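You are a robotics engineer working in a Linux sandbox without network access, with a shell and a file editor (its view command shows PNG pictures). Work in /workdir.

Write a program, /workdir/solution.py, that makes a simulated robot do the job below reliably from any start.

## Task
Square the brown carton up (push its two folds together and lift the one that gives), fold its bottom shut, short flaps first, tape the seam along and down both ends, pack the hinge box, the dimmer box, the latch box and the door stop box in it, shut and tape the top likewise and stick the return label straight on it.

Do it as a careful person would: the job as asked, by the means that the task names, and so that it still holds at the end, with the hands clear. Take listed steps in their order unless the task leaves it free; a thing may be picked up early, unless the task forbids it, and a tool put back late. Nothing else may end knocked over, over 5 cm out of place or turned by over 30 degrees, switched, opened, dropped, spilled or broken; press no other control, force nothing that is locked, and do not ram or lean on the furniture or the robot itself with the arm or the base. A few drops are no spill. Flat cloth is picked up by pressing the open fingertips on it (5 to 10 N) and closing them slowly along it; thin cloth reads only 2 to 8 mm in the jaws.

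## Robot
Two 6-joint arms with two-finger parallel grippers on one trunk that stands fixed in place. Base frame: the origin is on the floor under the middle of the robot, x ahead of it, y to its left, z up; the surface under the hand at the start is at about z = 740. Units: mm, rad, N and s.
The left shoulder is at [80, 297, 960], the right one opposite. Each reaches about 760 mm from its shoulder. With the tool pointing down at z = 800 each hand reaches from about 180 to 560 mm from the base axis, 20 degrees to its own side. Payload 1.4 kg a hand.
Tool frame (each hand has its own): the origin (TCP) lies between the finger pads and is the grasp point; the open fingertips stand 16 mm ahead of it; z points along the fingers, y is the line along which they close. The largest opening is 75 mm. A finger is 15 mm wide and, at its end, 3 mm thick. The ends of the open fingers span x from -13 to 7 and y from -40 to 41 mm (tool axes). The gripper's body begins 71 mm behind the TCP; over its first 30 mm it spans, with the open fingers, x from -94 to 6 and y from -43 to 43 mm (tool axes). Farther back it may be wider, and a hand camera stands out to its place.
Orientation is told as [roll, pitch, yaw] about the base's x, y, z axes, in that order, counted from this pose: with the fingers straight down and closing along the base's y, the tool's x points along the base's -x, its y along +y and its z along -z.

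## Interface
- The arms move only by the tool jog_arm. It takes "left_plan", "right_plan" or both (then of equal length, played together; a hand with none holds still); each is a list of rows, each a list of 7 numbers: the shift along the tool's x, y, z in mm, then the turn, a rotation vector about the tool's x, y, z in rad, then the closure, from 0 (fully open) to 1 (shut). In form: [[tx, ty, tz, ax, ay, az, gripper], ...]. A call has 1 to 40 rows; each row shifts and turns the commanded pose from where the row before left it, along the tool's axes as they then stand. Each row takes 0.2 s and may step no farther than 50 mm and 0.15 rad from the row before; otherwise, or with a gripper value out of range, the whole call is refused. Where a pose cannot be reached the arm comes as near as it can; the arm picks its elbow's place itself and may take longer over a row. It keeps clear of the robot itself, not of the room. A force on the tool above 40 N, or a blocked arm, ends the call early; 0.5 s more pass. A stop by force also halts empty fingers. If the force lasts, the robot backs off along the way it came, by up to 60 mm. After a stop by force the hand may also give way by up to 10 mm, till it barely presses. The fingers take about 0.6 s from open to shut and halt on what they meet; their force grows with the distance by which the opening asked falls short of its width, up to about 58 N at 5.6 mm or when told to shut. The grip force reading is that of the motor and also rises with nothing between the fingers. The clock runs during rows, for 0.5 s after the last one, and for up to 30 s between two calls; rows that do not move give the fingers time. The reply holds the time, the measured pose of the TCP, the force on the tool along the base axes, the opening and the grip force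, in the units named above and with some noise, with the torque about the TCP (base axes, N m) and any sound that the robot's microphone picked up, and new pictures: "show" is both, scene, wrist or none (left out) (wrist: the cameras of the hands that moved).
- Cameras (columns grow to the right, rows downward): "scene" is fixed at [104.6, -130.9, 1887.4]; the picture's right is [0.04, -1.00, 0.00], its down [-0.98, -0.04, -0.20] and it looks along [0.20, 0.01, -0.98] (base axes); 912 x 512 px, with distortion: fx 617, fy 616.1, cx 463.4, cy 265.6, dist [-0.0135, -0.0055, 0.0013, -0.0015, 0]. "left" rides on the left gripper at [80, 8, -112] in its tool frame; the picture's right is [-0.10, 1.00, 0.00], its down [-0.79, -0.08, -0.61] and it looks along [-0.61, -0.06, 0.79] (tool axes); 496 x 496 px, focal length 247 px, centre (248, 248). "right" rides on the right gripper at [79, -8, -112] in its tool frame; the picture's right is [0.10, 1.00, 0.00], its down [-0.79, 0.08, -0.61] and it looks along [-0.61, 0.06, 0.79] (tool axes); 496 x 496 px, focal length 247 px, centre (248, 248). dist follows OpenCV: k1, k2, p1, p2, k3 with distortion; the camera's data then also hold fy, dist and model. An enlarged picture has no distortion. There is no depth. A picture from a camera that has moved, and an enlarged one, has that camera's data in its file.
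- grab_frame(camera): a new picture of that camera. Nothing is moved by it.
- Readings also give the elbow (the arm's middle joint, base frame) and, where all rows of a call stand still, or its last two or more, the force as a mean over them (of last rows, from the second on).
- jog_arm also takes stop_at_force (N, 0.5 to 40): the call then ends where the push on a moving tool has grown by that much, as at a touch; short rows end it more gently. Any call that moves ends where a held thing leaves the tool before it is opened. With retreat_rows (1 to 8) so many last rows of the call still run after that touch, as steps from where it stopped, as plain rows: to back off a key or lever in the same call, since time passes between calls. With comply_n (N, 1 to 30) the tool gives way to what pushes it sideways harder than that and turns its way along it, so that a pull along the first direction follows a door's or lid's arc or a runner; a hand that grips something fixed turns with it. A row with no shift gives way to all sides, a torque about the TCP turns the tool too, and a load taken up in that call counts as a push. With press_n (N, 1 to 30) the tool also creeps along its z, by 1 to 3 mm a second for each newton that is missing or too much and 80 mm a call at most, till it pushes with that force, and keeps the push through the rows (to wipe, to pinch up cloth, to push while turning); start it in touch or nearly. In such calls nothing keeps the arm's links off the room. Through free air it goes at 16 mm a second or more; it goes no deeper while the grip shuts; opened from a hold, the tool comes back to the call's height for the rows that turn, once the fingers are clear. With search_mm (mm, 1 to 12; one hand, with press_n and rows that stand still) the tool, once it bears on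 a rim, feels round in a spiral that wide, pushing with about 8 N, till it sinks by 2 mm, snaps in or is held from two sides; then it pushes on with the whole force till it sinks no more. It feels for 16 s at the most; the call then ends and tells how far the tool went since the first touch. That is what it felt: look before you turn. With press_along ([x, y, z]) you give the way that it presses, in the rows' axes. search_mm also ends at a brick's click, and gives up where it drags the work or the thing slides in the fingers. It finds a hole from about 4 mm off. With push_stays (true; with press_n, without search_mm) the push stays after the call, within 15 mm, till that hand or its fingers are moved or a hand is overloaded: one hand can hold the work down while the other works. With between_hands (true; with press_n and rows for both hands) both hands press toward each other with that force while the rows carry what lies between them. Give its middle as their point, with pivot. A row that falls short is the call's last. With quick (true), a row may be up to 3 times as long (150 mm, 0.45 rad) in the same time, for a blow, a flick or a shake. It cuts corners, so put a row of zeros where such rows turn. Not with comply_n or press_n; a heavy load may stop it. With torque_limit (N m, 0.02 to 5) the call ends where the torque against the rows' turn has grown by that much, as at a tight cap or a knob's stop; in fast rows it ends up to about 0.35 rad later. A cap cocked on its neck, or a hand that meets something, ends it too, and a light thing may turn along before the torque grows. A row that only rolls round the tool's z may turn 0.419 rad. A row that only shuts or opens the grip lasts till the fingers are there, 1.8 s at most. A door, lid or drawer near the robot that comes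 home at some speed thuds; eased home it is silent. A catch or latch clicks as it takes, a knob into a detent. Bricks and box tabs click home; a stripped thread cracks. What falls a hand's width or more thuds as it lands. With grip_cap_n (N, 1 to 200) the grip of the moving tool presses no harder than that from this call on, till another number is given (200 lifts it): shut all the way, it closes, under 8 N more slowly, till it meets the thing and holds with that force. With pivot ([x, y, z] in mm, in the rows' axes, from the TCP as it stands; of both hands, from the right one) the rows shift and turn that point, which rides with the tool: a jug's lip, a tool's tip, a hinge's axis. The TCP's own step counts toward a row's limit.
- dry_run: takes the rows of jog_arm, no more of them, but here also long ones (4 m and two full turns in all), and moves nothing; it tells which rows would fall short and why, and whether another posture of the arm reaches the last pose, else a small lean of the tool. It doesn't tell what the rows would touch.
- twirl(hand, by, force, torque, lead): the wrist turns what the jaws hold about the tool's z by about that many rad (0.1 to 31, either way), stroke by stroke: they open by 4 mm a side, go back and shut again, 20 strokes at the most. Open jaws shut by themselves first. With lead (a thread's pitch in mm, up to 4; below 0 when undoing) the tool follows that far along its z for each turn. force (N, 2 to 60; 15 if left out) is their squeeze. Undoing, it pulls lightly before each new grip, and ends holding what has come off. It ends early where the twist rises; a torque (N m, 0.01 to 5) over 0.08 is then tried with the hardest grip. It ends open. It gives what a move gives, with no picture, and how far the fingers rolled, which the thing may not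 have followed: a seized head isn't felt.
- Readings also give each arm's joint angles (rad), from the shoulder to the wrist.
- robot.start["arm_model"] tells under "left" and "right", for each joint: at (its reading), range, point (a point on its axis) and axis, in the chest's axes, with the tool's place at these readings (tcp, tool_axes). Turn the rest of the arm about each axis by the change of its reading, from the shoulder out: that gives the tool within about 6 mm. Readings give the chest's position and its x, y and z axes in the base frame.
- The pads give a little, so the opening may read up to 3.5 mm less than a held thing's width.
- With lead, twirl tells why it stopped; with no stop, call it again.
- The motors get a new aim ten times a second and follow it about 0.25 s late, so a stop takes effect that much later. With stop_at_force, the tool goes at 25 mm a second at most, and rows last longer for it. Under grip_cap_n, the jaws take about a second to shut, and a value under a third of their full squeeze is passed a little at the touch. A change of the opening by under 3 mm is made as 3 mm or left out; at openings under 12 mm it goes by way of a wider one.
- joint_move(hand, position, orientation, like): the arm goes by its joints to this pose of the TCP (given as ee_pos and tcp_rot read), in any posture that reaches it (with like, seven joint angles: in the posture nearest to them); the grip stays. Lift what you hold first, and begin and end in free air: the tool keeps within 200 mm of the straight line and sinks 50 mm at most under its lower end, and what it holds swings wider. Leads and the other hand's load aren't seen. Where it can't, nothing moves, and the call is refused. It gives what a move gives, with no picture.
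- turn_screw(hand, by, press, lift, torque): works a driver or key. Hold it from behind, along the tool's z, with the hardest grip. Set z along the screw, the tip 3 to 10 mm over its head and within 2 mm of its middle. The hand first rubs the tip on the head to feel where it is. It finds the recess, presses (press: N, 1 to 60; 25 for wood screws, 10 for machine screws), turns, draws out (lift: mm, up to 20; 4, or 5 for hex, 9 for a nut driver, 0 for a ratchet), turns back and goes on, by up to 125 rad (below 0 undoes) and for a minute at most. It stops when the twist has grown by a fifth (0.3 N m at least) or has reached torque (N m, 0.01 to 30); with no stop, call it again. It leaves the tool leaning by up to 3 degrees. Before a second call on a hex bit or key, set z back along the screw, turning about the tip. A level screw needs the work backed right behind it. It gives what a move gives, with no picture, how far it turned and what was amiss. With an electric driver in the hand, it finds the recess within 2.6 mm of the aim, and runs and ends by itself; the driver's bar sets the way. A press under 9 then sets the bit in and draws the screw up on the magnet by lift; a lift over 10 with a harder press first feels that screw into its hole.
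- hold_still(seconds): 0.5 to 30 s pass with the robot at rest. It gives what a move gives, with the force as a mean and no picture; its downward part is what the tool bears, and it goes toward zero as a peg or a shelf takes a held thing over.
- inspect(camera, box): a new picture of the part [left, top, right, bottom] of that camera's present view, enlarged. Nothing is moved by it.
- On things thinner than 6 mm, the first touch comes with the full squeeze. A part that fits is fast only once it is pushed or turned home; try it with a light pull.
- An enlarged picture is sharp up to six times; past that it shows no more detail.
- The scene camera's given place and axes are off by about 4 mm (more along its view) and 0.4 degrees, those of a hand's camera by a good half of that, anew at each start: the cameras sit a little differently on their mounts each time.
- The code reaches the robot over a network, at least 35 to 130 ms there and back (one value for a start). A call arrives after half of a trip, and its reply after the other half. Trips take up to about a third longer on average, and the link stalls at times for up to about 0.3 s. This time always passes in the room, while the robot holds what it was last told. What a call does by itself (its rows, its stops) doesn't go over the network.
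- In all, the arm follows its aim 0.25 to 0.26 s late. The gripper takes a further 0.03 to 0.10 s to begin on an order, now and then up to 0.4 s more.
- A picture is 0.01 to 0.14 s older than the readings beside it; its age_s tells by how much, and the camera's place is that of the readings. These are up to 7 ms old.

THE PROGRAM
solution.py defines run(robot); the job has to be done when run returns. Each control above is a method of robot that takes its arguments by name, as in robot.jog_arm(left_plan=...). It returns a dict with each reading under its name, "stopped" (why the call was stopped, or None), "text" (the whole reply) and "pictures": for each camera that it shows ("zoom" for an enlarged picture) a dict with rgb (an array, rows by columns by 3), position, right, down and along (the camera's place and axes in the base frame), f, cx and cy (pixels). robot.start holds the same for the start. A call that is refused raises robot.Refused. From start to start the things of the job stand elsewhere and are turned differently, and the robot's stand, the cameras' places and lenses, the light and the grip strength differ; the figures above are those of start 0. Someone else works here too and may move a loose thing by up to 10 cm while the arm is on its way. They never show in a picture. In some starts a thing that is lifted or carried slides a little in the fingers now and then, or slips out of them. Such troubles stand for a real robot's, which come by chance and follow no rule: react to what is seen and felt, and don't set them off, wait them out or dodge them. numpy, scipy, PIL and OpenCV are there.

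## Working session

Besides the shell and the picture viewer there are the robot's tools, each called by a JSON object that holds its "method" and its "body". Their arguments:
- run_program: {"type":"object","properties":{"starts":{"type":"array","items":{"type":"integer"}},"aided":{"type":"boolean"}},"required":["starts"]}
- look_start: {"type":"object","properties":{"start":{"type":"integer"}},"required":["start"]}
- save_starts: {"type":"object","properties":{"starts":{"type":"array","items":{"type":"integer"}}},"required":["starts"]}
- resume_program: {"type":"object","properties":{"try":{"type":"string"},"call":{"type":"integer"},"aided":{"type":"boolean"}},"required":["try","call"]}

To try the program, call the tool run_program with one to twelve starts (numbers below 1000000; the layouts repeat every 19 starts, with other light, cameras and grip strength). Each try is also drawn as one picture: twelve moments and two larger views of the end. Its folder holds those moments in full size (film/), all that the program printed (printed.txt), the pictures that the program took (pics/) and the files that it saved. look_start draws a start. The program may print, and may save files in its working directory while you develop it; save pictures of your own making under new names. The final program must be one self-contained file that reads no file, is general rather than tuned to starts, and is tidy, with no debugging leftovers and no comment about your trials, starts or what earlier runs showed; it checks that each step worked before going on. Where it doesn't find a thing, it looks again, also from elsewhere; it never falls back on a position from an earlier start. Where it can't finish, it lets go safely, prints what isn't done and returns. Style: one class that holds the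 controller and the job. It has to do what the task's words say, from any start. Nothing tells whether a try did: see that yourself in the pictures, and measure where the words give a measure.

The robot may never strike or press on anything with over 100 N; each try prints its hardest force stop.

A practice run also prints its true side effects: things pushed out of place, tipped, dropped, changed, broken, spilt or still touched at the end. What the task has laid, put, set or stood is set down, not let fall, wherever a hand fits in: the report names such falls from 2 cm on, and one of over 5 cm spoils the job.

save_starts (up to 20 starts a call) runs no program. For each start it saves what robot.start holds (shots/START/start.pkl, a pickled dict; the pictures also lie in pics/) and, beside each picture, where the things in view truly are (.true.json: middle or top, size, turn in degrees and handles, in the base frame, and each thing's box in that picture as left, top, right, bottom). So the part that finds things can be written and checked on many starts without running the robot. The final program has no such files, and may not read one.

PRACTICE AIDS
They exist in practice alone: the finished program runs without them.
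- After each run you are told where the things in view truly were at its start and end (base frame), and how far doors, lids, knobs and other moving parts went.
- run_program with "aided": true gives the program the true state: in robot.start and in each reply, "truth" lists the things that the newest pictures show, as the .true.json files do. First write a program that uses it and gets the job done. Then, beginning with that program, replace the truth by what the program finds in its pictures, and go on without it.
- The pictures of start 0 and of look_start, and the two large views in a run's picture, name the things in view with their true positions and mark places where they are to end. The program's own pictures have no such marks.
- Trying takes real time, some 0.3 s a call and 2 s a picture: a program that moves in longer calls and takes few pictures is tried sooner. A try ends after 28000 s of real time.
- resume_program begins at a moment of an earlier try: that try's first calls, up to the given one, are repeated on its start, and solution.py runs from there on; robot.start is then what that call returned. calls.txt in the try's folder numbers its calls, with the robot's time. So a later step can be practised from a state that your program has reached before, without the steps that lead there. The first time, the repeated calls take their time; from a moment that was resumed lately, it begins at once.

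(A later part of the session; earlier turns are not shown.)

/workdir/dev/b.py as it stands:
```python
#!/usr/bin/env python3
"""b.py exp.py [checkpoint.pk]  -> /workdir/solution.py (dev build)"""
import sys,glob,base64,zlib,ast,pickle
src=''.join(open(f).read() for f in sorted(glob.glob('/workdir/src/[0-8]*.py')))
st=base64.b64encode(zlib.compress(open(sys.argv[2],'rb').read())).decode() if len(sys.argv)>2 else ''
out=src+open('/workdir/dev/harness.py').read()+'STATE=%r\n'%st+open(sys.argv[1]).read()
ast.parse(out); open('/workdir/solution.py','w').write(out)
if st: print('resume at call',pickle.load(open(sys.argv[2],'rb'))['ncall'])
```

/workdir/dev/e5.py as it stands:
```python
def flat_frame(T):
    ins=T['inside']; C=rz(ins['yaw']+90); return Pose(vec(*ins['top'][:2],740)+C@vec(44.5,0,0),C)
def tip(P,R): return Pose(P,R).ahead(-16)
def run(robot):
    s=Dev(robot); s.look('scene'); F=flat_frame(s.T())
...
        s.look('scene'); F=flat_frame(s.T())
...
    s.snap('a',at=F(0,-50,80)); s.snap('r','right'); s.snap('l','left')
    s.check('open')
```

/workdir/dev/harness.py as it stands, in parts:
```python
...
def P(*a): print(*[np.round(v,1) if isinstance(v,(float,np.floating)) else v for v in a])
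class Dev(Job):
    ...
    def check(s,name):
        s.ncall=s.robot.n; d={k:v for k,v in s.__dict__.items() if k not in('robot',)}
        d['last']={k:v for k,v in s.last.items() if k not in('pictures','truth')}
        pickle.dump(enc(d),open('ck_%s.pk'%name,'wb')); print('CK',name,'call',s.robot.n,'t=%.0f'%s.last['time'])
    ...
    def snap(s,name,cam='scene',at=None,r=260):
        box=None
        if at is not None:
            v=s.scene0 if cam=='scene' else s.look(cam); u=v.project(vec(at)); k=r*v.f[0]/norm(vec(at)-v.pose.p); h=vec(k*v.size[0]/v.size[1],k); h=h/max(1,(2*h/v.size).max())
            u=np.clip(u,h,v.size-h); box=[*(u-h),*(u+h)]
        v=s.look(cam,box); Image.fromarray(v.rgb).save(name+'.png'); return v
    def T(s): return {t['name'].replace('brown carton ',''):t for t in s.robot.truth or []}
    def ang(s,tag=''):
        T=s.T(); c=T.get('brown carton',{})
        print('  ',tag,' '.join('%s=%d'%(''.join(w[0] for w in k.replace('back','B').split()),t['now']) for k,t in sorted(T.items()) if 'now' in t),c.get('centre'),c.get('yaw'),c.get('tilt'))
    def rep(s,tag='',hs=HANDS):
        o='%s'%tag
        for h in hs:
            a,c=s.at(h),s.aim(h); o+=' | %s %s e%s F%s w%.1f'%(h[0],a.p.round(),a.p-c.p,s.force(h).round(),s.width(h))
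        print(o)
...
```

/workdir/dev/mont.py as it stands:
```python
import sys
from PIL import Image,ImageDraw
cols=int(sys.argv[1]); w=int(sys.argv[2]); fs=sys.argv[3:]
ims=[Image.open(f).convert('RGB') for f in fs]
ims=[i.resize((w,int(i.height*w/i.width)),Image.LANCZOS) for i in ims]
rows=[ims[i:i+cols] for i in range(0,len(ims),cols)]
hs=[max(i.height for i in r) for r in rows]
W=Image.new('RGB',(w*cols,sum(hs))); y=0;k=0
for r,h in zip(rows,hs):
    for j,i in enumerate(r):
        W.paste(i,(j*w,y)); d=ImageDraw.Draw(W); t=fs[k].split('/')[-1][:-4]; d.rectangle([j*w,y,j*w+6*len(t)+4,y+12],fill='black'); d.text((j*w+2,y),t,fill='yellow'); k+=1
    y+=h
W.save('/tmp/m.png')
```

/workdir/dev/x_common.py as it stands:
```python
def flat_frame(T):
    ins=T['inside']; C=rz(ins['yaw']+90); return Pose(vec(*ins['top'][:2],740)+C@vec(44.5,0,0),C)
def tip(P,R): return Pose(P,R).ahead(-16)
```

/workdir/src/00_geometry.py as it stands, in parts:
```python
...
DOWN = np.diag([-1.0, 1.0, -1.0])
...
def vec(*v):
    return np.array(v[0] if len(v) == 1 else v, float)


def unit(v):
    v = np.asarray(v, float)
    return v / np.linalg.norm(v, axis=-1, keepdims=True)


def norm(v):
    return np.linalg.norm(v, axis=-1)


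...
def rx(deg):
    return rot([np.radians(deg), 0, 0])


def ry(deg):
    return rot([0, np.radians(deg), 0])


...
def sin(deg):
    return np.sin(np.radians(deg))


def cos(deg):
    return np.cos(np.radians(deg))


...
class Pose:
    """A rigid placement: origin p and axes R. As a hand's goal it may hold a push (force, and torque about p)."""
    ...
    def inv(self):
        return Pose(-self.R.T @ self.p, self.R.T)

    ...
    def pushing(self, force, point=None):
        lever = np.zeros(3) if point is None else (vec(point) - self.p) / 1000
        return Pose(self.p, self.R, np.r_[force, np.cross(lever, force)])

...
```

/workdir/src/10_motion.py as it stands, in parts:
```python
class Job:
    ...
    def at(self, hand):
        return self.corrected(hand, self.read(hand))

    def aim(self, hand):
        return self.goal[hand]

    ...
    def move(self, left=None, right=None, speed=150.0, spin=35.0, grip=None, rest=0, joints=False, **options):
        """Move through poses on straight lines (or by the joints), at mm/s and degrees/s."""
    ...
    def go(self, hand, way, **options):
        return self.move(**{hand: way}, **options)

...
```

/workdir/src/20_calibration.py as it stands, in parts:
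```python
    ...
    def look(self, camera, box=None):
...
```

{"method": "resume_program", "body": {"try": "006_start8", "call": 24, "aided": true}}

```text
start 8: the program ran to its end; ended at 32 s after 12 calls; force stops 0; side effects: none; picture: runs/012_start8/film.png
truly, at the start (base frame, mm): brown carton middle [353.0, 120.0, 742.0], turned -89.0 degrees; hinge box middle [352.0, 436.0, 754.0], turned -103.0 degrees; brown carton inside top [308.0, 119.0, 828.0], turned -89.0 degrees; dimmer box middle [543.0, 418.0, 759.0], turned -9.0 degrees; latch box middle [405.0, 316.0, 756.0], turned 115.0 degrees; door stop box middle [550.0, 297.0, 757.0], turned -1.0 degrees; return label middle [464.0, -403.0, 815.0], turned -89.0 degrees; brown carton back bottom flap middle [262.0, -52.0, 752.0], turned to 0.0 degrees (shut 90.0, open 0.0); brown carton back wall middle [356.0, -50.0, 752.0], turned to 178.0 degrees (shut 90.0, open 0.0); brown carton front bottom flap middle [259.0, 118.0, 742.0], turned to 0.0 degrees (shut 90.0, open 0.0); brown carton left bottom flap middle [262.0, 153.0, 749.0], turned to 0.0 degrees (shut 90.0, open 0.0); brown carton back top flap middle [450.0, -48.0, 752.0], turned to 0.0 degrees (shut 90.0, open 0.0); brown carton left wall middle [352.0, 155.0, 749.0], turned to 2.0 degrees (shut 90.0, open 0.0); brown carton front top flap middle [447.0, 122.0, 742.0], turned to 0.0 degrees (shut 90.0, open 0.0); brown carton left top flap middle [442.0, 157.0, 749.0], turned to 0.0 degrees (shut 90.0, open 0.0); red tape gun middle [379.0, -271.0, 769.0], turned 3.0 degrees
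truly, at the end (base frame, mm): hinge box middle [352.0, 436.0, 754.0], turned -103.0 degrees; brown carton inside top [308.0, 119.0, 828.0], turned -89.0 degrees; dimmer box middle [543.0, 418.0, 759.0], turned -9.0 degrees; latch box middle [405.0, 316.0, 756.0], turned 115.0 degrees; door stop box middle [550.0, 297.0, 757.0], turned -1.0 degrees; return label middle [464.0, -403.0, 815.0], turned -89.0 degrees; brown carton left wall middle [352.0, 155.0, 749.0], turned to 2.0 degrees (shut 90.0, open 0.0); brown carton left top flap middle [442.0, 157.0, 749.0], turned to 0.0 degrees (shut 90.0, open 0.0); brown carton back wall middle [356.0, -50.0, 752.0], turned to 178.0 degrees (shut 90.0, open 0.0); brown carton left bottom flap middle [262.0, 153.0, 749.0], turned to 0.0 degrees (shut 90.0, open 0.0); brown carton front top flap middle [447.0, 122.0, 742.0], turned to 0.0 degrees (shut 90.0, open 0.0); brown carton back top flap middle [450.0, -48.0, 752.0], turned to 0.0 degrees (shut 90.0, open 0.0); brown carton front bottom flap middle [259.0, 118.0, 742.0], turned to 0.0 degrees (shut 90.0, open 0.0); brown carton back bottom flap middle [262.0, -52.0, 752.0], turned to 0.0 degrees (shut 90.0, open 0.0); red tape gun middle [379.0, -271.0, 769.0], turned 3.0 degrees; label feeder middle [490.0, -403.0, 777.0], turned -89.0 degrees
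truly, parts that move: brown carton back bottom flap turns from 90 (shut) to 0 (open) degrees: 0 at the start, 0 to 0 on the way, 0 at the end; brown carton back wall turns from 90 (shut) to 0 (open) degrees: 178 at the start, 178 to 178 on the way, 178 at the end; brown carton front bottom flap turns from 90 (shut) to 0 (open) degrees: 0 at the start, 0 to 0 on the way, 0 at the end; brown carton left bottom flap turns from 90 (shut) to 0 (open) degrees: 0 at the start, 0 to 0 on the way, 0 at the end; brown carton back top flap turns from 90 (shut) to 0 (open) degrees: 0 at the start, 0 to 0 on the way, 0 at the end; brown carton left wall turns from 90 (shut) to 0 (open) degrees: 2 at the start, 2 to 2 on the way, 2 at the end; brown carton front top flap turns from 90 (shut) to 0 (open) degrees: 0 at the start, 0 to 0 on the way, 0 at the end; brown carton left top flap turns from 90 (shut) to 0 (open) degrees: 0 at the start, 0 to 0 on the way, 0 at the end
```

```bash
cd /workdir/runs/012_start8; python3 ../../dev/mont.py 3 496 l.png r.png l2.png r2.png ../011_start8/l.png ../011_start8/r.png
```

```text
(no output)
```

View /tmp/m.png

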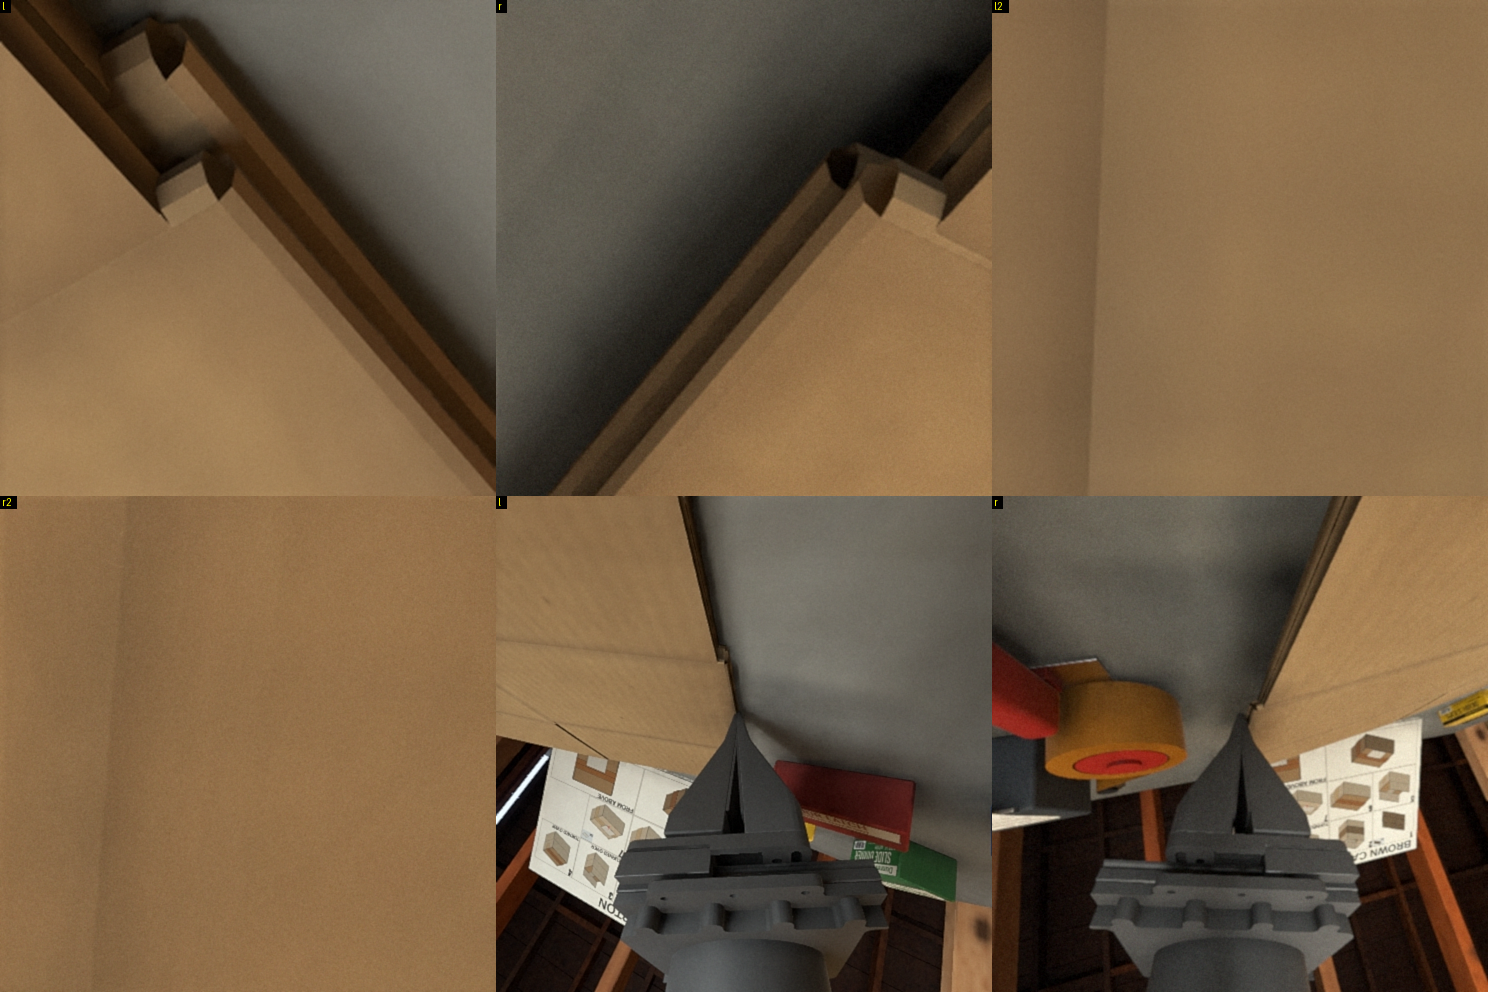

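```bash
cd /workdir/src; cat >> 10_motion.py <<'E'
    def settle(self, within=0.8, tries=3, **goals):
        """Move to poses in free air, and take out what the joints' friction leaves over."""
        sent = dict(goals)
        self.move(**sent, speed=60, rest=1)
        for _ in range(tries):
            misses = {h: goals[h].p - self.at(h).p for h in goals}
            if max(norm(m) for m in misses.values()) < within:
                break
            sent = {h: sent[h] + 0.8 * np.clip(misses[h], -8, 8) for h in goals}
            self.move(**sent, speed=60, rest=1)
        return {h: sent[h].p - goals[h].p for h in goals}

E
cd ../dev; cat x_common.py > e5.py; cat >> e5.py <<'E'
def run(robot):
    s=Dev(robot); s.look('scene'); F=flat_frame(s.T())
    RL=F.R@rx(-28)@ry(-25)@DOWN; RR=F.R@rx(20)@ry(-35)@DOWN
    cl=vec(7,-3,16); cr=vec(7,3,16)
    hl=lambda y,z:Pose(F(0,y,z)-RL@cl,RL); hr=lambda y,z:Pose(F(0,y,z)-RR@cr,RR)
    s.move(left=hl(135,100),right=hr(-300,100),joints=True)
    for zl,zr in ((3.5,9.5),(3.5,11.5),(5.5,9.5),(3.5,7.5),(5.5,12.5)):
        s.look('scene'); F=flat_frame(s.T())
        d=s.settle(left=hl(125,zl),right=hr(-295,zr))
        for f in (5,10,15,22):
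            s.move(left=(hl(121,zl)+d['left']).pushing(F.R@vec(0,-f,0),F(0,121,zl)),right=(hr(-290,zr)+d['right']).pushing(F.R@vec(0,f,0.3),F(0,-290,zr)),rest=2)
            a=s.T()['right wall']['now']
            P(zl,zr,f,F.inv()(s.at('left')(cl)),F.inv()(s.at('right')(cr)),a,s.T()['brown carton']['tilt'])
            if a>6: break
        if a>6: break
        s.move(left=hl(127,zl),right=hr(-297,zr))
    s.snap('a',at=F(0,-50,80)); s.snap('r','right'); s.snap('l','left')
    s.check('open')
E
./b.py e5.py ../runs/006_start8/ck_cal.pk
```

```text
resume at call 24
```

{"method": "resume_program", "body": {"try": "006_start8", "call": 24, "aided": true}}

```text
start 8: the program ran to its end; ended at 91 s after 51 calls; force stops 0; side effects: none; picture: runs/013_start8/film.png
truly, at the start (base frame, mm): brown carton middle [353.0, 120.0, 742.0], turned -89.0 degrees; hinge box middle [352.0, 436.0, 754.0], turned -103.0 degrees; brown carton inside top [308.0, 119.0, 828.0], turned -89.0 degrees; dimmer box middle [543.0, 418.0, 759.0], turned -9.0 degrees; latch box middle [405.0, 316.0, 756.0], turned 115.0 degrees; door stop box middle [550.0, 297.0, 757.0], turned -1.0 degrees; return label middle [464.0, -403.0, 815.0], turned -89.0 degrees; brown carton back bottom flap middle [262.0, -52.0, 752.0], turned to 0.0 degrees (shut 90.0, open 0.0); brown carton back wall middle [356.0, -50.0, 752.0], turned to 178.0 degrees (shut 90.0, open 0.0); brown carton front bottom flap middle [259.0, 118.0, 742.0], turned to 0.0 degrees (shut 90.0, open 0.0); brown carton left bottom flap middle [262.0, 153.0, 749.0], turned to 0.0 degrees (shut 90.0, open 0.0); brown carton back top flap middle [450.0, -48.0, 752.0], turned to 0.0 degrees (shut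 90.0, open 0.0); brown carton left wall middle [352.0, 155.0, 749.0], turned to 2.0 degrees (shut 90.0, open 0.0); brown carton front top flap middle [447.0, 122.0, 742.0], turned to 0.0 degrees (shut 90.0, open 0.0); brown carton left top flap middle [442.0, 157.0, 749.0], turned to 0.0 degrees (shut 90.0, open 0.0); red tape gun middle [379.0, -271.0, 769.0], turned 3.0 degrees
truly, at the end (base frame, mm): brown carton middle [353.0, 118.0, 742.0], turned -89.0 degrees; hinge box middle [352.0, 436.0, 754.0], turned -103.0 degrees; brown carton inside top [308.0, 117.0, 828.0], turned -89.0 degrees; dimmer box middle [543.0, 418.0, 759.0], turned -9.0 degrees; latch box middle [405.0, 316.0, 756.0], turned 115.0 degrees; door stop box middle [550.0, 297.0, 757.0], turned -1.0 degrees; return label middle [464.0, -403.0, 815.0], turned -89.0 degrees; red tape gun middle [379.0, -271.0, 769.0], turned 3.0 degrees; brown carton left wall middle [352.0, 153.0, 749.0], turned to 2.0 degrees (shut 90.0, open 0.0); brown carton right wall middle [357.0, -88.0, 745.0], turned to 2.0 degrees (shut 90.0, open 0.0); brown carton left top flap middle [442.0, 155.0, 749.0], turned to 0.0 degrees (shut 90.0, open 0.0); brown carton left bottom flap middle [262.0, 151.0, 749.0], turned to 0.0 degrees (shut 90.0, open 0.0); brown carton right bottom flap middle [267.0, -89.0, 745.0], turned to -0.0 degrees (shut 90.0, open 0.0); brown carton back wall middle [356.0, -52.0, 752.0], turned to 178.0 degrees (shut 90.0, open 0.0); brown carton front top flap middle [446.0, 120.0, 742.0], turned to 0.0 degrees (shut 90.0, open 0.0); brown carton back bottom flap middle [263.0, -54.0, 752.0], turned to 0.0 degrees (shut 90.0, open 0.0)
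truly, parts that move: brown carton back bottom flap turns from 90 (shut) to 0 (open) degrees: 0 at the start, 0 to 0 on the way, 0 at the end; brown carton back wall turns from 90 (shut) to 0 (open) degrees: 178 at the start, 178 to 178 on the way, 178 at the end; brown carton front bottom flap turns from 90 (shut) to 0 (open) degrees: 0 at the start, 0 to 0 on the way, 0 at the end; brown carton left bottom flap turns from 90 (shut) to 0 (open) degrees: 0 at the start, 0 to 0 on the way, 0 at the end; brown carton back top flap turns from 90 (shut) to 0 (open) degrees: 0 at the start, 0 to 0 on the way, 0 at the end; brown carton left wall turns from 90 (shut) to 0 (open) degrees: 2 at the start, 2 to 2 on the way, 2 at the end; brown carton front top flap turns from 90 (shut) to 0 (open) degrees: 0 at the start, 0 to 0 on the way, 0 at the end; brown carton left top flap turns from 90 (shut) to 0 (open) degrees: 0 at the start, 0 to 0 on the way, 0 at the end
3.5 9.5 5 [ -6.8 104.2   6.8] [   1.6 -267.5   19.1] 2.0 0
3.5 9.5 10 [-15.6  87.   13.8] [  -0.1 -247.2   29.1] 2.0 0
3.5 9.5 15 [-23.3  70.9  22.9] [  -4.4 -227.6   39.2] 2.0 0
3.5 9.5 22 [-37.6  50.4  35.1] [ -10.8 -200.5   56.4] 2.0 0
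3.5 11.5 5 [ -6.7 102.9   9.9] [   1.1 -270.    22.3] 2.0 0
3.5 11.5 10 [-14.1  85.9  17.5] [  -0.  -248.6   32.1] 2.0 0
3.5 11.5 15 [-24.2  67.8  25.9] [  -2.1 -228.3   44.6] 2.0 0
3.5 11.5 22 [-35.5  47.6  39.2] [ -10.8 -202.5   61.2] 2.0 0
5.5 9.5 5 [ -5.6 102.8  12.2] [   1.6 -268.4   18.1] 2.0 0
5.5 9.5 10 [-12.6  86.8  19.9] [   0.3 -246.9   28.9] 2.0 0
5.5 9.5 15 [-20.7  69.3  28.9] [  -2.5 -228.2   40.6] 2.0 0
5.5 9.5 22 [-35.1  48.2  41.9] [ -10.5 -201.2   57.1] 2.0 0
3.5 7.5 5 [ -4.4 104.9   9.3] [   0.7 -269.3   15.8] 2.0 0
3.5 7.5 10 [-13.7  87.1  16. ] [  -2.4 -248.8   25.2] 2.0 0
3.5 7.5 15 [-21.2  69.5  25.9] [  -3.8 -229.6   37.3] 2.0 0
3.5 7.5 22 [-33.9  48.8  39.3] [ -12.7 -203.5   53.1] 2.0 0
5.5 12.5 5 [ -4.4 103.4  12.1] [  -0.4 -268.9   22.8] 2.0 0
5.5 12.5 10 [-15.1  86.6  19.3] [  -2.5 -247.4   32.8] 2.0 0
5.5 12.5 15 [-22.5  68.6  28.2] [  -3.1 -227.3   45.5] 2.0 0
5.5 12.5 22 [-35.1  48.1  41.4] [ -12.  -201.2   61.4] 2.0 0
CK open call 75 t=90
```

```bash
cd /workdir/dev; cat x_common.py > e5.py; cat >> e5.py <<'E'
def run(robot):
    s=Dev(robot); s.look('scene'); F=flat_frame(s.T())
    RL=F.R@rx(-28)@ry(-25)@DOWN; RR=F.R@rx(20)@ry(-35)@DOWN
    cl=vec(7,-3,16); cr=vec(7,3,16)
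    hl=lambda y,z:Pose(F(0,y,z)-RL@cl,RL); hr=lambda y,z:Pose(F(0,y,z)-RR@cr,RR)
    s.move(left=hl(135,100),right=hr(-300,100),joints=True)
    s.move(left=hl(130,5),right=hr(-298,5),speed=80)
    for f in (3,5,2):
        s.move(left=hl(130,0).pushing((0,0,-f)),right=hr(-298,0).pushing((0,0,-f)),speed=20,rest=2)
        z0=[F.inv()(s.at('left')(cl))[2],F.inv()(s.at('right')(cr))[2]]; P(f,*z0)
    for zl,zr in ((0.5,7.5),(0.5,9),(2,7.5),(0.5,6),(2,9)):
        zl+=z0[0]; zr+=z0[1]
        s.look('scene'); F=flat_frame(s.T())
        d=s.settle(left=hl(126,zl),right=hr(-296,zr))
        for f in (0,4,10,15,22):
            s.move(left=(hl(116+3*(f>0),zl)+d['left']).pushing(F.R@vec(0,-f,0),F(0,121,zl)),right=(hr(-284-3*(f>0),zr)+d['right']).pushing(F.R@vec(0,f,0),F(0,-290,zr)),rest=2,speed=20)
            a=s.T()['right wall']['now']; l=F.inv()(s.at('left')(cl)); r=F.inv()(s.at('right')(cr))
            P(zl,zr,f,l,r,a,s.T()['brown carton']['tilt'])
            if a>6 or l[1]-r[1]<395: break
        if a>6: break
        s.move(left=hl(127,zl+4),right=hr(-297,zr+4))
    s.snap('a',at=F(0,-50,80)); s.snap('r','right'); s.snap('l','left')
    s.check('open')
E
./b.py e5.py ../runs/006_start8/ck_cal.pk
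```

```text
resume at call 24
```

{"method": "resume_program", "body": {"try": "006_start8", "call": 24, "aided": true}}

```text
start 8: the program ran to its end; ended at 82 s after 51 calls; force stops 0; side effects: none; picture: runs/014_start8/film.png
truly, at the start (base frame, mm): brown carton middle [353.0, 120.0, 742.0], turned -89.0 degrees; hinge box middle [352.0, 436.0, 754.0], turned -103.0 degrees; brown carton inside top [308.0, 119.0, 828.0], turned -89.0 degrees; dimmer box middle [543.0, 418.0, 759.0], turned -9.0 degrees; latch box middle [405.0, 316.0, 756.0], turned 115.0 degrees; door stop box middle [550.0, 297.0, 757.0], turned -1.0 degrees; return label middle [464.0, -403.0, 815.0], turned -89.0 degrees; brown carton back bottom flap middle [262.0, -52.0, 752.0], turned to 0.0 degrees (shut 90.0, open 0.0); brown carton back wall middle [356.0, -50.0, 752.0], turned to 178.0 degrees (shut 90.0, open 0.0); brown carton front bottom flap middle [259.0, 118.0, 742.0], turned to 0.0 degrees (shut 90.0, open 0.0); brown carton left bottom flap middle [262.0, 153.0, 749.0], turned to 0.0 degrees (shut 90.0, open 0.0); brown carton back top flap middle [450.0, -48.0, 752.0], turned to 0.0 degrees (shut 90.0, open 0.0); brown carton left wall middle [352.0, 155.0, 749.0], turned to 2.0 degrees (shut 90.0, open 0.0); brown carton front top flap middle [447.0, 122.0, 742.0], turned to 0.0 degrees (shut 90.0, open 0.0); brown carton left top flap middle [442.0, 157.0, 749.0], turned to 0.0 degrees (shut 90.0, open 0.0); red tape gun middle [379.0, -271.0, 769.0], turned 3.0 degrees
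truly, at the end (base frame, mm): brown carton middle [339.0, 109.0, 742.0], turned -87.0 degrees; hinge box middle [352.0, 436.0, 754.0], turned -103.0 degrees; brown carton inside top [294.0, 106.0, 828.0], turned -87.0 degrees; dimmer box middle [543.0, 418.0, 759.0], turned -9.0 degrees; latch box middle [405.0, 316.0, 756.0], turned 115.0 degrees; door stop box middle [550.0, 297.0, 757.0], turned -1.0 degrees; return label middle [464.0, -403.0, 815.0], turned -89.0 degrees; red tape gun middle [379.0, -271.0, 769.0], turned 3.0 degrees; brown carton left wall middle [337.0, 144.0, 749.0], turned to 2.0 degrees (shut 90.0, open 0.0); brown carton right wall middle [350.0, -96.0, 745.0], turned to 2.0 degrees (shut 90.0, open 0.0); brown carton left top flap middle [427.0, 149.0, 749.0], turned to 0.0 degrees (shut 90.0, open 0.0); brown carton left bottom flap middle [247.0, 139.0, 749.0], turned to 0.0 degrees (shut 90.0, open 0.0); brown carton right bottom flap middle [261.0, -101.0, 745.0], turned to -0.0 degrees (shut 90.0, open 0.0); brown carton back wall middle [348.0, -61.0, 752.0], turned to 178.0 degrees (shut 90.0, open 0.0); brown carton front top flap middle [433.0, 114.0, 742.0], turned to 0.0 degrees (shut 90.0, open 0.0); brown carton front bottom flap middle [245.0, 104.0, 742.0], turned to 0.0 degrees (shut 90.0, open 0.0)
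truly, parts that move: brown carton back bottom flap turns from 90 (shut) to 0 (open) degrees: 0 at the start, 0 to 0 on the way, 0 at the end; brown carton back wall turns from 90 (shut) to 0 (open) degrees: 178 at the start, 177.8 to 178 on the way, 178 at the end; brown carton front bottom flap turns from 90 (shut) to 0 (open) degrees: 0 at the start, 0 to 0 on the way, 0 at the end; brown carton left bottom flap turns from 90 (shut) to 0 (open) degrees: 0 at the start, 0 to 0 on the way, 0 at the end; brown carton back top flap turns from 90 (shut) to 0 (open) degrees: 0 at the start, 0 to 0 on the way, 0 at the end; brown carton left wall turns from 90 (shut) to 0 (open) degrees: 2 at the start, 2 to 2.1 on the way, 2 at the end; brown carton front top flap turns from 90 (shut) to 0 (open) degrees: 0 at the start, 0 to 0 on the way, 0 at the end; brown carton left top flap turns from 90 (shut) to 0 (open) degrees: 0 at the start, 0 to 0 on the way, 0 at the end
3 -2.1 -2.2
5 -2.5 -2.4
2 -2.1 -2.1
-1.6 5.4 0 [ -0.5 117.2  -2.1] [   1.2 -284.6    7.4] 2.0 0
-1.6 5.4 4 [ -0.8 115.3  -1.8] [   1.9 -282.8    8.7] 2.0 0
-1.6 5.4 10 [ -2.1 113.6  -1.4] [   2.  -281.2    9.2] 2.0 0
-1.6 6.9 0 [  1.4 117.3  -2. ] [  -1.7 -286.     6.3] 2.0 0
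-1.6 6.9 4 [ -1.3 114.8  -1.1] [  -1.6 -283.6    7.7] 2.0 0
-1.6 6.9 10 [ -1.9 112.9  -1.1] [  -1.2 -282.2    8.3] 2.0 0
-1.6 6.9 15 [ -2.6 111.9  -0.9] [   0.1 -281.2    8.8] 2.1 0
-0.1 5.4 0 [ -0.2 117.4  -0.8] [   0.8 -286.     5.7] 2.0 0
-0.1 5.4 4 [ -2.3 114.8   0.3] [   1.1 -282.9    6.6] 2.0 0
-0.1 5.4 10 [ -2.5 113.4   0.9] [   1.9 -281.4    7.5] 2.0 0
-1.6 3.9 0 [ -0.  117.7  -2.1] [  -2.8 -286.3    2.2] 2.0 0
-1.6 3.9 4 [ -2.1 113.8  -1.5] [  -3.2 -284.7    3. ] 2.0 0
-1.6 3.9 10 [ -3.1 112.3  -1. ] [  -3.2 -282.9    3.8] 2.0 0
-1.6 3.9 15 [ -3.8 111.4  -0.6] [  -1.8 -281.9    4. ] 2.0 0
-0.1 6.9 0 [ -0.6 117.6  -0.9] [  -2.5 -285.1    5.8] 2.0 0
-0.1 6.9 4 [ -2.5 115.3   0.4] [  -1.7 -282.4    6.9] 2.0 0
-0.1 6.9 10 [ -2.6 113.7   0.7] [  -0.6 -281.1    8.3] 2.1 0
CK open call 75 t=82
```

```bash
cd /workdir/dev; cat x_common.py > e5.py; cat >> e5.py <<'E'
def run(robot):
    s=Dev(robot); s.look('scene'); F=flat_frame(s.T())
    RL=F.R@rx(-28)@ry(-25)@DOWN; RR=F.R@rx(20)@ry(-35)@DOWN
    cl=vec(7,-3,16); cr=vec(7,3,16)
    hl=lambda y,z:Pose(F(0,y,z)-RL@cl,RL); hr=lambda y,z:Pose(F(0,y,z)-RR@cr,RR)
    s.move(left=hl(135,100),right=hr(-300,100),joints=True)
    s.move(left=hl(130,5),right=hr(-298,5),speed=80)
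    for zl,zr in ((-1.6,4),(-.5,5),(-1.6,6.5)):
        s.look('scene'); F=flat_frame(s.T())
        d=s.settle(left=hl(126,zl),right=hr(-296,zr))
        for f,up in ((0,0),(8,0),(8,10),(8,25),(12,25),(16,25),(22,25),(0,-1)):
            if up<0: f=6;up=0
            s.move(left=(hl(116,zl)+d['left']).pushing(F.R@vec(0,-f,-.5*(f>0)),F(0,121,zl)),right=(hr(-284,zr+up)+d['right']).pushing(F.R@vec(0,f,-f*up/405),F(0,-290,zr+up)),rest=2,speed=20)
            a=s.T()['right wall']['now']; l=F.inv()(s.at('left')(cl)); r=F.inv()(s.at('right')(cr))
            P(f,up,l,r,a,s.T()['brown carton']['tilt'])
            if a>6 or l[1]-r[1]<380: break
        if a>6: break
        s.move(left=hl(127,zl+4),right=hr(-297,zr+4))
    s.snap('a',at=F(0,-50,80)); s.snap('r','right'); s.snap('l','left')
    s.check('open')
E
./b.py e5.py ../runs/006_start8/ck_cal.pk
```

```text
resume at call 24
```

{"method": "resume_program", "body": {"try": "006_start8", "call": 24, "aided": true}}

```text
start 8: the program ran to its end; ended at 40 s after 15 calls; force stops 0; side effects: returns is still touched; returns right is still touched; picture: runs/015_start8/film.png
truly, at the start (base frame, mm): brown carton middle [353.0, 120.0, 742.0], turned -89.0 degrees; hinge box middle [352.0, 436.0, 754.0], turned -103.0 degrees; brown carton inside top [308.0, 119.0, 828.0], turned -89.0 degrees; dimmer box middle [543.0, 418.0, 759.0], turned -9.0 degrees; latch box middle [405.0, 316.0, 756.0], turned 115.0 degrees; door stop box middle [550.0, 297.0, 757.0], turned -1.0 degrees; return label middle [464.0, -403.0, 815.0], turned -89.0 degrees; brown carton back bottom flap middle [262.0, -52.0, 752.0], turned to 0.0 degrees (shut 90.0, open 0.0); brown carton back wall middle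 [356.0, -50.0, 752.0], turned to 178.0 degrees (shut 90.0, open 0.0); brown carton front bottom flap middle [259.0, 118.0, 742.0], turned to 0.0 degrees (shut 90.0, open 0.0); brown carton left bottom flap middle [262.0, 153.0, 749.0], turned to 0.0 degrees (shut 90.0, open 0.0); brown carton back top flap middle [450.0, -48.0, 752.0], turned to 0.0 degrees (shut 90.0, open 0.0); brown carton left wall middle [352.0, 155.0, 749.0], turned to 2.0 degrees (shut 90.0, open 0.0); brown carton front top flap middle [447.0, 122.0, 742.0], turned to 0.0 degrees (shut 90.0, open 0.0); brown carton left top flap middle [442.0, 157.0, 749.0], turned to 0.0 degrees (shut 90.0, open 0.0); red tape gun middle [379.0, -271.0, 769.0], turned 3.0 degrees
truly, at the end (base frame, mm): brown carton middle [352.0, 118.0, 742.0], turned -89.0 degrees; hinge box middle [352.0, 436.0, 754.0], turned -103.0 degrees; brown carton inside top [307.0, 118.0, 829.0], turned -89.0 degrees; dimmer box middle [543.0, 418.0, 759.0], turned -9.0 degrees; latch box middle [405.0, 316.0, 756.0], turned 115.0 degrees; door stop box middle [550.0, 297.0, 757.0], turned -1.0 degrees; return label middle [464.0, -403.0, 815.0], turned -89.0 degrees; brown carton left wall middle [351.0, 155.0, 761.0], turned to 10.1 degrees (shut 90.0, open 0.0); brown carton right wall middle [355.0, -86.0, 757.0], turned to 10.1 degrees (shut 90.0, open 0.0); red tape gun middle [379.0, -271.0, 769.0], turned 3.0 degrees; brown carton back wall middle [354.0, -49.0, 775.0], turned to 169.9 degrees (shut 90.0, open 0.0); brown carton left top flap middle [441.0, 156.0, 761.0], turned to -0.0 degrees (shut 90.0, open 0.0); brown carton left bottom flap middle [261.0, 154.0, 761.0], turned to -0.0 degrees (shut 90.0, open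 0.0); brown carton right bottom flap middle [265.0, -87.0, 757.0], turned to -0.0 degrees (shut 90.0, open 0.0); brown carton back bottom flap middle [261.0, -51.0, 775.0], turned to -0.0 degrees (shut 90.0, open 0.0); brown carton front top flap middle [446.0, 120.0, 742.0], turned to -0.0 degrees (shut 90.0, open 0.0)
truly, parts that move: brown carton back bottom flap turns from 90 (shut) to 0 (open) degrees: 0 at the start, 0 to 0 on the way, -0 at the end; brown carton back wall turns from 90 (shut) to 0 (open) degrees: 178 at the start, 169.9 to 178 on the way, 169.9 at the end; brown carton front bottom flap turns from 90 (shut) to 0 (open) degrees: 0 at the start, 0 to 0 on the way, 0 at the end; brown carton left bottom flap turns from 90 (shut) to 0 (open) degrees: 0 at the start, 0 to 0 on the way, -0 at the end; brown carton back top flap turns from 90 (shut) to 0 (open) degrees: 0 at the start, 0 to 0 on the way, 0 at the end; brown carton left wall turns from 90 (shut) to 0 (open) degrees: 2 at the start, 2 to 10.1 on the way, 10.1 at the end; brown carton front top flap turns from 90 (shut) to 0 (open) degrees: 0 at the start, 0 to 0 on the way, -0 at the end; brown carton left top flap turns from 90 (shut) to 0 (open) degrees: 0 at the start, 0 to 0 on the way, -0 at the end
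0 0 [  0.4 116.3  -1.8] [  -0.2 -284.4    4.6] 2.0 0
8 0 [ -0.2 114.1  -1.6] [   0.5 -281.7    5.3] 2.0 0
8 10 [ -0.2 114.1  -1.6] [  -0.3 -281.5   13.9] 2.0 1
8 25 [ -0.2 114.1  -1.6] [  -1.2 -280.8   28.1] 2.0 3
12 25 [ -0.6 113.3  -1.4] [  -2.  -280.    28.5] 2.0 3
16 25 [ -0.7 112.2  -1.3] [  -1.5 -277.8   29.6] 10.1 0
CK open call 39 t=40
```

```bash
cd /workdir/dev; cat x_common.py > e5.py; cat >> e5.py <<'E'
def run(robot):
    s=Dev(robot); s.look('scene'); F=flat_frame(s.T())
    cl=vec(7,-3,16); cr=vec(7,3,16)
    def pl(th):
        sh=.8*170*(1-cos(min(th,90))); RL=F.R@rx(-28-np.interp(th,[50,90],[0,17]))@ry(-25)@DOWN; RR=F.R@rx(20)@ry(-35+np.interp(th,[20,90],[0,15]))@DOWN
        A=vec(0,120-sh,1); C=vec(0,-120-sh-170*cos(th),1+170*sin(th)); d=unit(A-C); f=np.interp(th,[10,20,90],[12,7,5])
        return Pose(F(A+(0,-2,-2.5))-RL@cl,RL).pushing(F.R@vec(0,-f*d[1],-.5),F(A)),Pose(F(C+2*d)-RR@cr,RR).pushing(F.R@(f*d),F(C))
    for a0,a1 in ((10,20),(20,45),(45,70),(70,90)):
        w=[pl(a) for a in np.arange(a0+5,a1+1,5)]
        s.move(left=[x[0] for x in w],right=[x[1] for x in w],speed=50,rest=2); s.rep('a%d'%a1); s.ang()
    s.snap('a90',at=F(0,-100,80)); s.snap('r90','right')
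    s.check('a90')
    RR=s.aim('right').R; yb=-120-136
    def top(th,f,out=0):
        C=vec(0,yb-170*cos(th),1+170*sin(th)); al=np.interp(th,[90,130,170],[22,15,0]); d=vec(0,sin(al),-cos(al))
        return Pose(F(C+(0,0,out))-RR@cr,RR).pushing(F.R@(f*d),F(C))
    s.move(right=top(95,11),rest=2); s.rep('steep'); s.ang()
    s.move(left=[Pose(s.at('left').p+(0,60,10),s.at('left').R),Pose(s.at('left').p+(0,250,200),DOWN)]); s.rep('lefto'); s.ang()
    for a in (110,130,150,160):
        s.go('right',[top(t,np.interp(t,[95,130],[11,6])) for t in np.arange(100 if a==110 else a-15,a+1,5)],speed=50,rest=2); s.rep('a%d'%a); s.ang()
    s.check('a160'); s.snap('a160',at=F(0,-100,80))
    s.go('right',[top(t,np.interp(t,[100,160],[0,4])) for t in np.arange(155,99,-5)]+[top(90,0,30)],speed=50,rest=2); s.ang('rel')
    s.robot.hold_still(seconds=10); s.snap('b',at=F(0,-100,80)); s.ang('10s')
    s.check('sq')
E
./b.py e5.py ../runs/015_start8/ck_open.pk
```

```text
resume at call 39
```

{"method": "resume_program", "body": {"try": "015_start8", "call": 39, "aided": true}}

```text
start 8: the program ran to its end; ended at 83 s after 17 calls; force stops 1, the hardest at 40 N; side effects: none; picture: runs/016_start8/film.png
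truly, at the start (base frame, mm): brown carton middle [353.0, 120.0, 742.0], turned -89.0 degrees; hinge box middle [352.0, 436.0, 754.0], turned -103.0 degrees; brown carton inside top [308.0, 119.0, 828.0], turned -89.0 degrees; dimmer box middle [543.0, 418.0, 759.0], turned -9.0 degrees; latch box middle [405.0, 316.0, 756.0], turned 115.0 degrees; door stop box middle [550.0, 297.0, 757.0], turned -1.0 degrees; return label middle [464.0, -403.0, 815.0], turned -89.0 degrees; brown carton back bottom flap middle [262.0, -52.0, 752.0], turned to 0.0 degrees (shut 90.0, open 0.0); brown carton back wall middle [356.0, -50.0, 752.0], turned to 178.0 degrees (shut 90.0, open 0.0); brown carton front bottom flap middle [259.0, 118.0, 742.0], turned to 0.0 degrees (shut 90.0, open 0.0); brown carton left bottom flap middle [262.0, 153.0, 749.0], turned to 0.0 degrees (shut 90.0, open 0.0); brown carton back top flap middle [450.0, -48.0, 752.0], turned to 0.0 degrees (shut 90.0, open 0.0); brown carton left wall middle [352.0, 155.0, 749.0], turned to 2.0 degrees (shut 90.0, open 0.0); brown carton front top flap middle [447.0, 122.0, 742.0], turned to 0.0 degrees (shut 90.0, open 0.0); brown carton left top flap middle [442.0, 157.0, 749.0], turned to 0.0 degrees (shut 90.0, open 0.0); red tape gun middle [379.0, -271.0, 769.0], turned 3.0 degrees
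truly, at the end (base frame, mm): brown carton middle [322.0, -17.0, 742.0], turned -95.0 degrees; hinge box middle [352.0, 436.0, 754.0], turned -103.0 degrees; brown carton inside top [277.0, -13.0, 828.0], turned -95.0 degrees; dimmer box middle [543.0, 418.0, 759.0], turned -9.0 degrees; latch box middle [405.0, 316.0, 756.0], turned 115.0 degrees; door stop box middle [550.0, 297.0, 757.0], turned -1.0 degrees; return label middle [465.0, -407.0, 815.0], turned -87.0 degrees; brown carton back wall middle [307.0, -186.0, 752.0], turned to 178.0 degrees (shut 90.0, open 0.0); brown carton back top flap middle [401.0, -194.0, 752.0], turned to 0.1 degrees (shut 90.0, open 0.0); brown carton back bottom flap middle [214.0, -179.0, 752.0], turned to -0.1 degrees (shut 90.0, open 0.0); brown carton front top flap middle [415.0, -25.0, 742.0], turned to 0.4 degrees (shut 90.0, open 0.0); brown carton left wall middle [325.0, 18.0, 749.0], turned to 2.0 degrees (shut 90.0, open 0.0); brown carton left top flap middle [414.0, 10.0, 749.0], turned to -0.6 degrees (shut 90.0, open 0.0); brown carton front bottom flap middle [228.0, -9.0, 742.0], turned to 0.4 degrees (shut 90.0, open 0.0); brown carton left bottom flap middle [235.0, 25.0, 749.0], turned to -0.5 degrees (shut 90.0, open 0.0); red tape gun middle [347.0, -399.0, 769.0], turned 58.0 degrees
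truly, parts that move: brown carton back bottom flap turns from 90 (shut) to 0 (open) degrees: 0 at the start, -0.1 to 0 on the way, -0.1 at the end; brown carton back wall turns from 90 (shut) to 0 (open) degrees: 178 at the start, 169.9 to 178 on the way, 178 at the end; brown carton front bottom flap turns from 90 (shut) to 0 (open) degrees: 0 at the start, 0 to 0.4 on the way, 0.4 at the end; brown carton left bottom flap turns from 90 (shut) to 0 (open) degrees: 0 at the start, -0.6 to 0 on the way, -0.5 at the end; brown carton back top flap turns from 90 (shut) to 0 (open) degrees: 0 at the start, 0 to 0.1 on the way, 0.1 at the end; brown carton left wall turns from 90 (shut) to 0 (open) degrees: 2 at the start, 2 to 10.1 on the way, 2 at the end; brown carton front top flap turns from 90 (shut) to 0 (open) degrees: 0 at the start, 0 to 0.4 on the way, 0.4 at the end; brown carton left top flap turns from 90 (shut) to 0 (open) degrees: 0 at the start, -0.6 to 0 on the way, -0.6 at the end
a20 | l [348. 239. 752.] e[-1.5 -0.1 -0.1] F[ 1.  6. -1.] w0.0 | r [ 349. -172.  812.] e[-3.7  4.  -2. ] F[ 1. -5. -1.] w0.0
    Bbf=0 Bw=170 ftf=0 lbf=0 ltf=0 lw=9 rbf=0 rw=9 [350.0, 113.0, 750.0] -89.0 4
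a45 | l [351. 227. 753.] e[ 2.  19.5  0.3] F[-4. 17. 10.] w0.0 | r [ 350. -169.  871.] e[-4.2 -1.2 -4.9] F[-1. -6.  0.] w0.0
    Bw=171 fbf=0 ftf=0 lbf=0 ltf=0 lw=8 rbf=0 rw=8 [352.0, 105.0, 768.0] -90.0 13
  [43] STOP stopped in row 3 (left hand): the force on the tool passed its limit at 40 N (the readings
a70 | l [354. 227. 752.] e[0. 0. 0.] F[0. 1. 1.] w0.0 | r [ 350. -173.  883.] e[0. 0. 0.] F[-1.  1.  1.] w0.0
    Bw=178 fbf=0 ftf=0 lbf=0 ltf=0 lw=2 rbf=0 rw=2 [353.0, 98.0, 742.0] -90.0 0
a90 | l [348. 112. 752.] e[-3.3 -3.7  3. ] F[-0.  6.  3.] w0.0 | r [ 351. -130.  925.] e[-6.5 14.7 -0.4] F[-2. -0. -1.] w0.0
    Bbf=0 Btf=0 Bw=178 fbf=0 ftf=0 lbf=0 ltf=0 lw=2 rw=2 [322.0, -17.0, 742.0] -95.0 0
CK a90 call 46 t=50
steep | l [348. 112. 752.] e[-3.3 -3.7  3. ] F[-1.  6.  2.] w0.0 | r [ 335. -130.  904.] e[-21.8   1.2 -21.7] F[-0. -1. -0.] w0.0
    Bbf=0 Btf=0 Bw=178 fbf=0 ftf=0 lbf=0 ltf=0 lw=2 [322.0, -17.0, 742.0] -95.0 0
lefto | l [346. 359. 948.] e[-1.8 -2.4 -4.1] F[-6. -2. -3.] w0.0 | r [ 335. -130.  904.] e[-21.8   1.2 -21.7] F[-1. -1. -0.] w0.0
    Bbf=0 Btf=0 Bw=178 fbf=0 ftf=0 lbf=0 ltf=0 lw=2 [322.0, -17.0, 742.0] -95.0 0
a110 | l [347. 359. 948.] e[-1.1 -2.4 -4.1] F[-2. -1. -1.] w0.0 | r [337. -90. 897.] e[-18.8  -2.1 -19.4] F[ 1. -0. -2.] w0.0
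    Bbf=0 Btf=0 Bw=178 fbf=0 ftf=0 lbf=0 ltf=0 lw=2 [322.0, -17.0, 742.0] -95.0 0
a130 | l [347. 359. 948.] e[-1.1 -2.3 -4.1] F[-2. -0. -1.] w0.0 | r [340. -40. 873.] e[-14.9  -3.6 -14. ] F[-1. -1.  0.] w0.0
    Bbf=0 Btf=0 Bw=178 fbf=0 ftf=0 lbf=0 ltf=0 lw=2 [322.0, -17.0, 742.0] -95.0 0
a150 | l [347. 359. 948.] e[-1.1 -2.3 -4.1] F[-2. -1. -1.] w0.0 | r [340.  -7. 828.] e[-15.   -8.5 -13.4] F[ 0. -2.  0.] w0.0
    Bbf=0 Btf=0 Bw=178 fbf=0 ftf=0 lbf=0 ltf=0 lw=2 [322.0, -17.0, 742.0] -95.0 0
a160 | l [347. 359. 948.] e[-1.1 -2.3 -4.1] F[-2. -1. -1.] w0.0 | r [338.   2. 800.] e[-16.4 -11.6 -14.9] F[0. 0. 0.] w0.0
    Bbf=0 Btf=0 Bw=178 fbf=0 ftf=0 lbf=0 ltf=0 lw=2 [322.0, -17.0, 742.0] -95.0 0
CK a160 call 52 t=66
   rel Bbf=0 Btf=0 Bw=178 fbf=0 ftf=0 lbf=0 ltf=0 lw=2 [322.0, -17.0, 742.0] -95.0 0
   10s Bbf=0 Btf=0 Bw=178 fbf=0 ftf=0 lbf=0 ltf=0 lw=2 [322.0, -17.0, 742.0] -95.0 0
CK sq call 56 t=73
```

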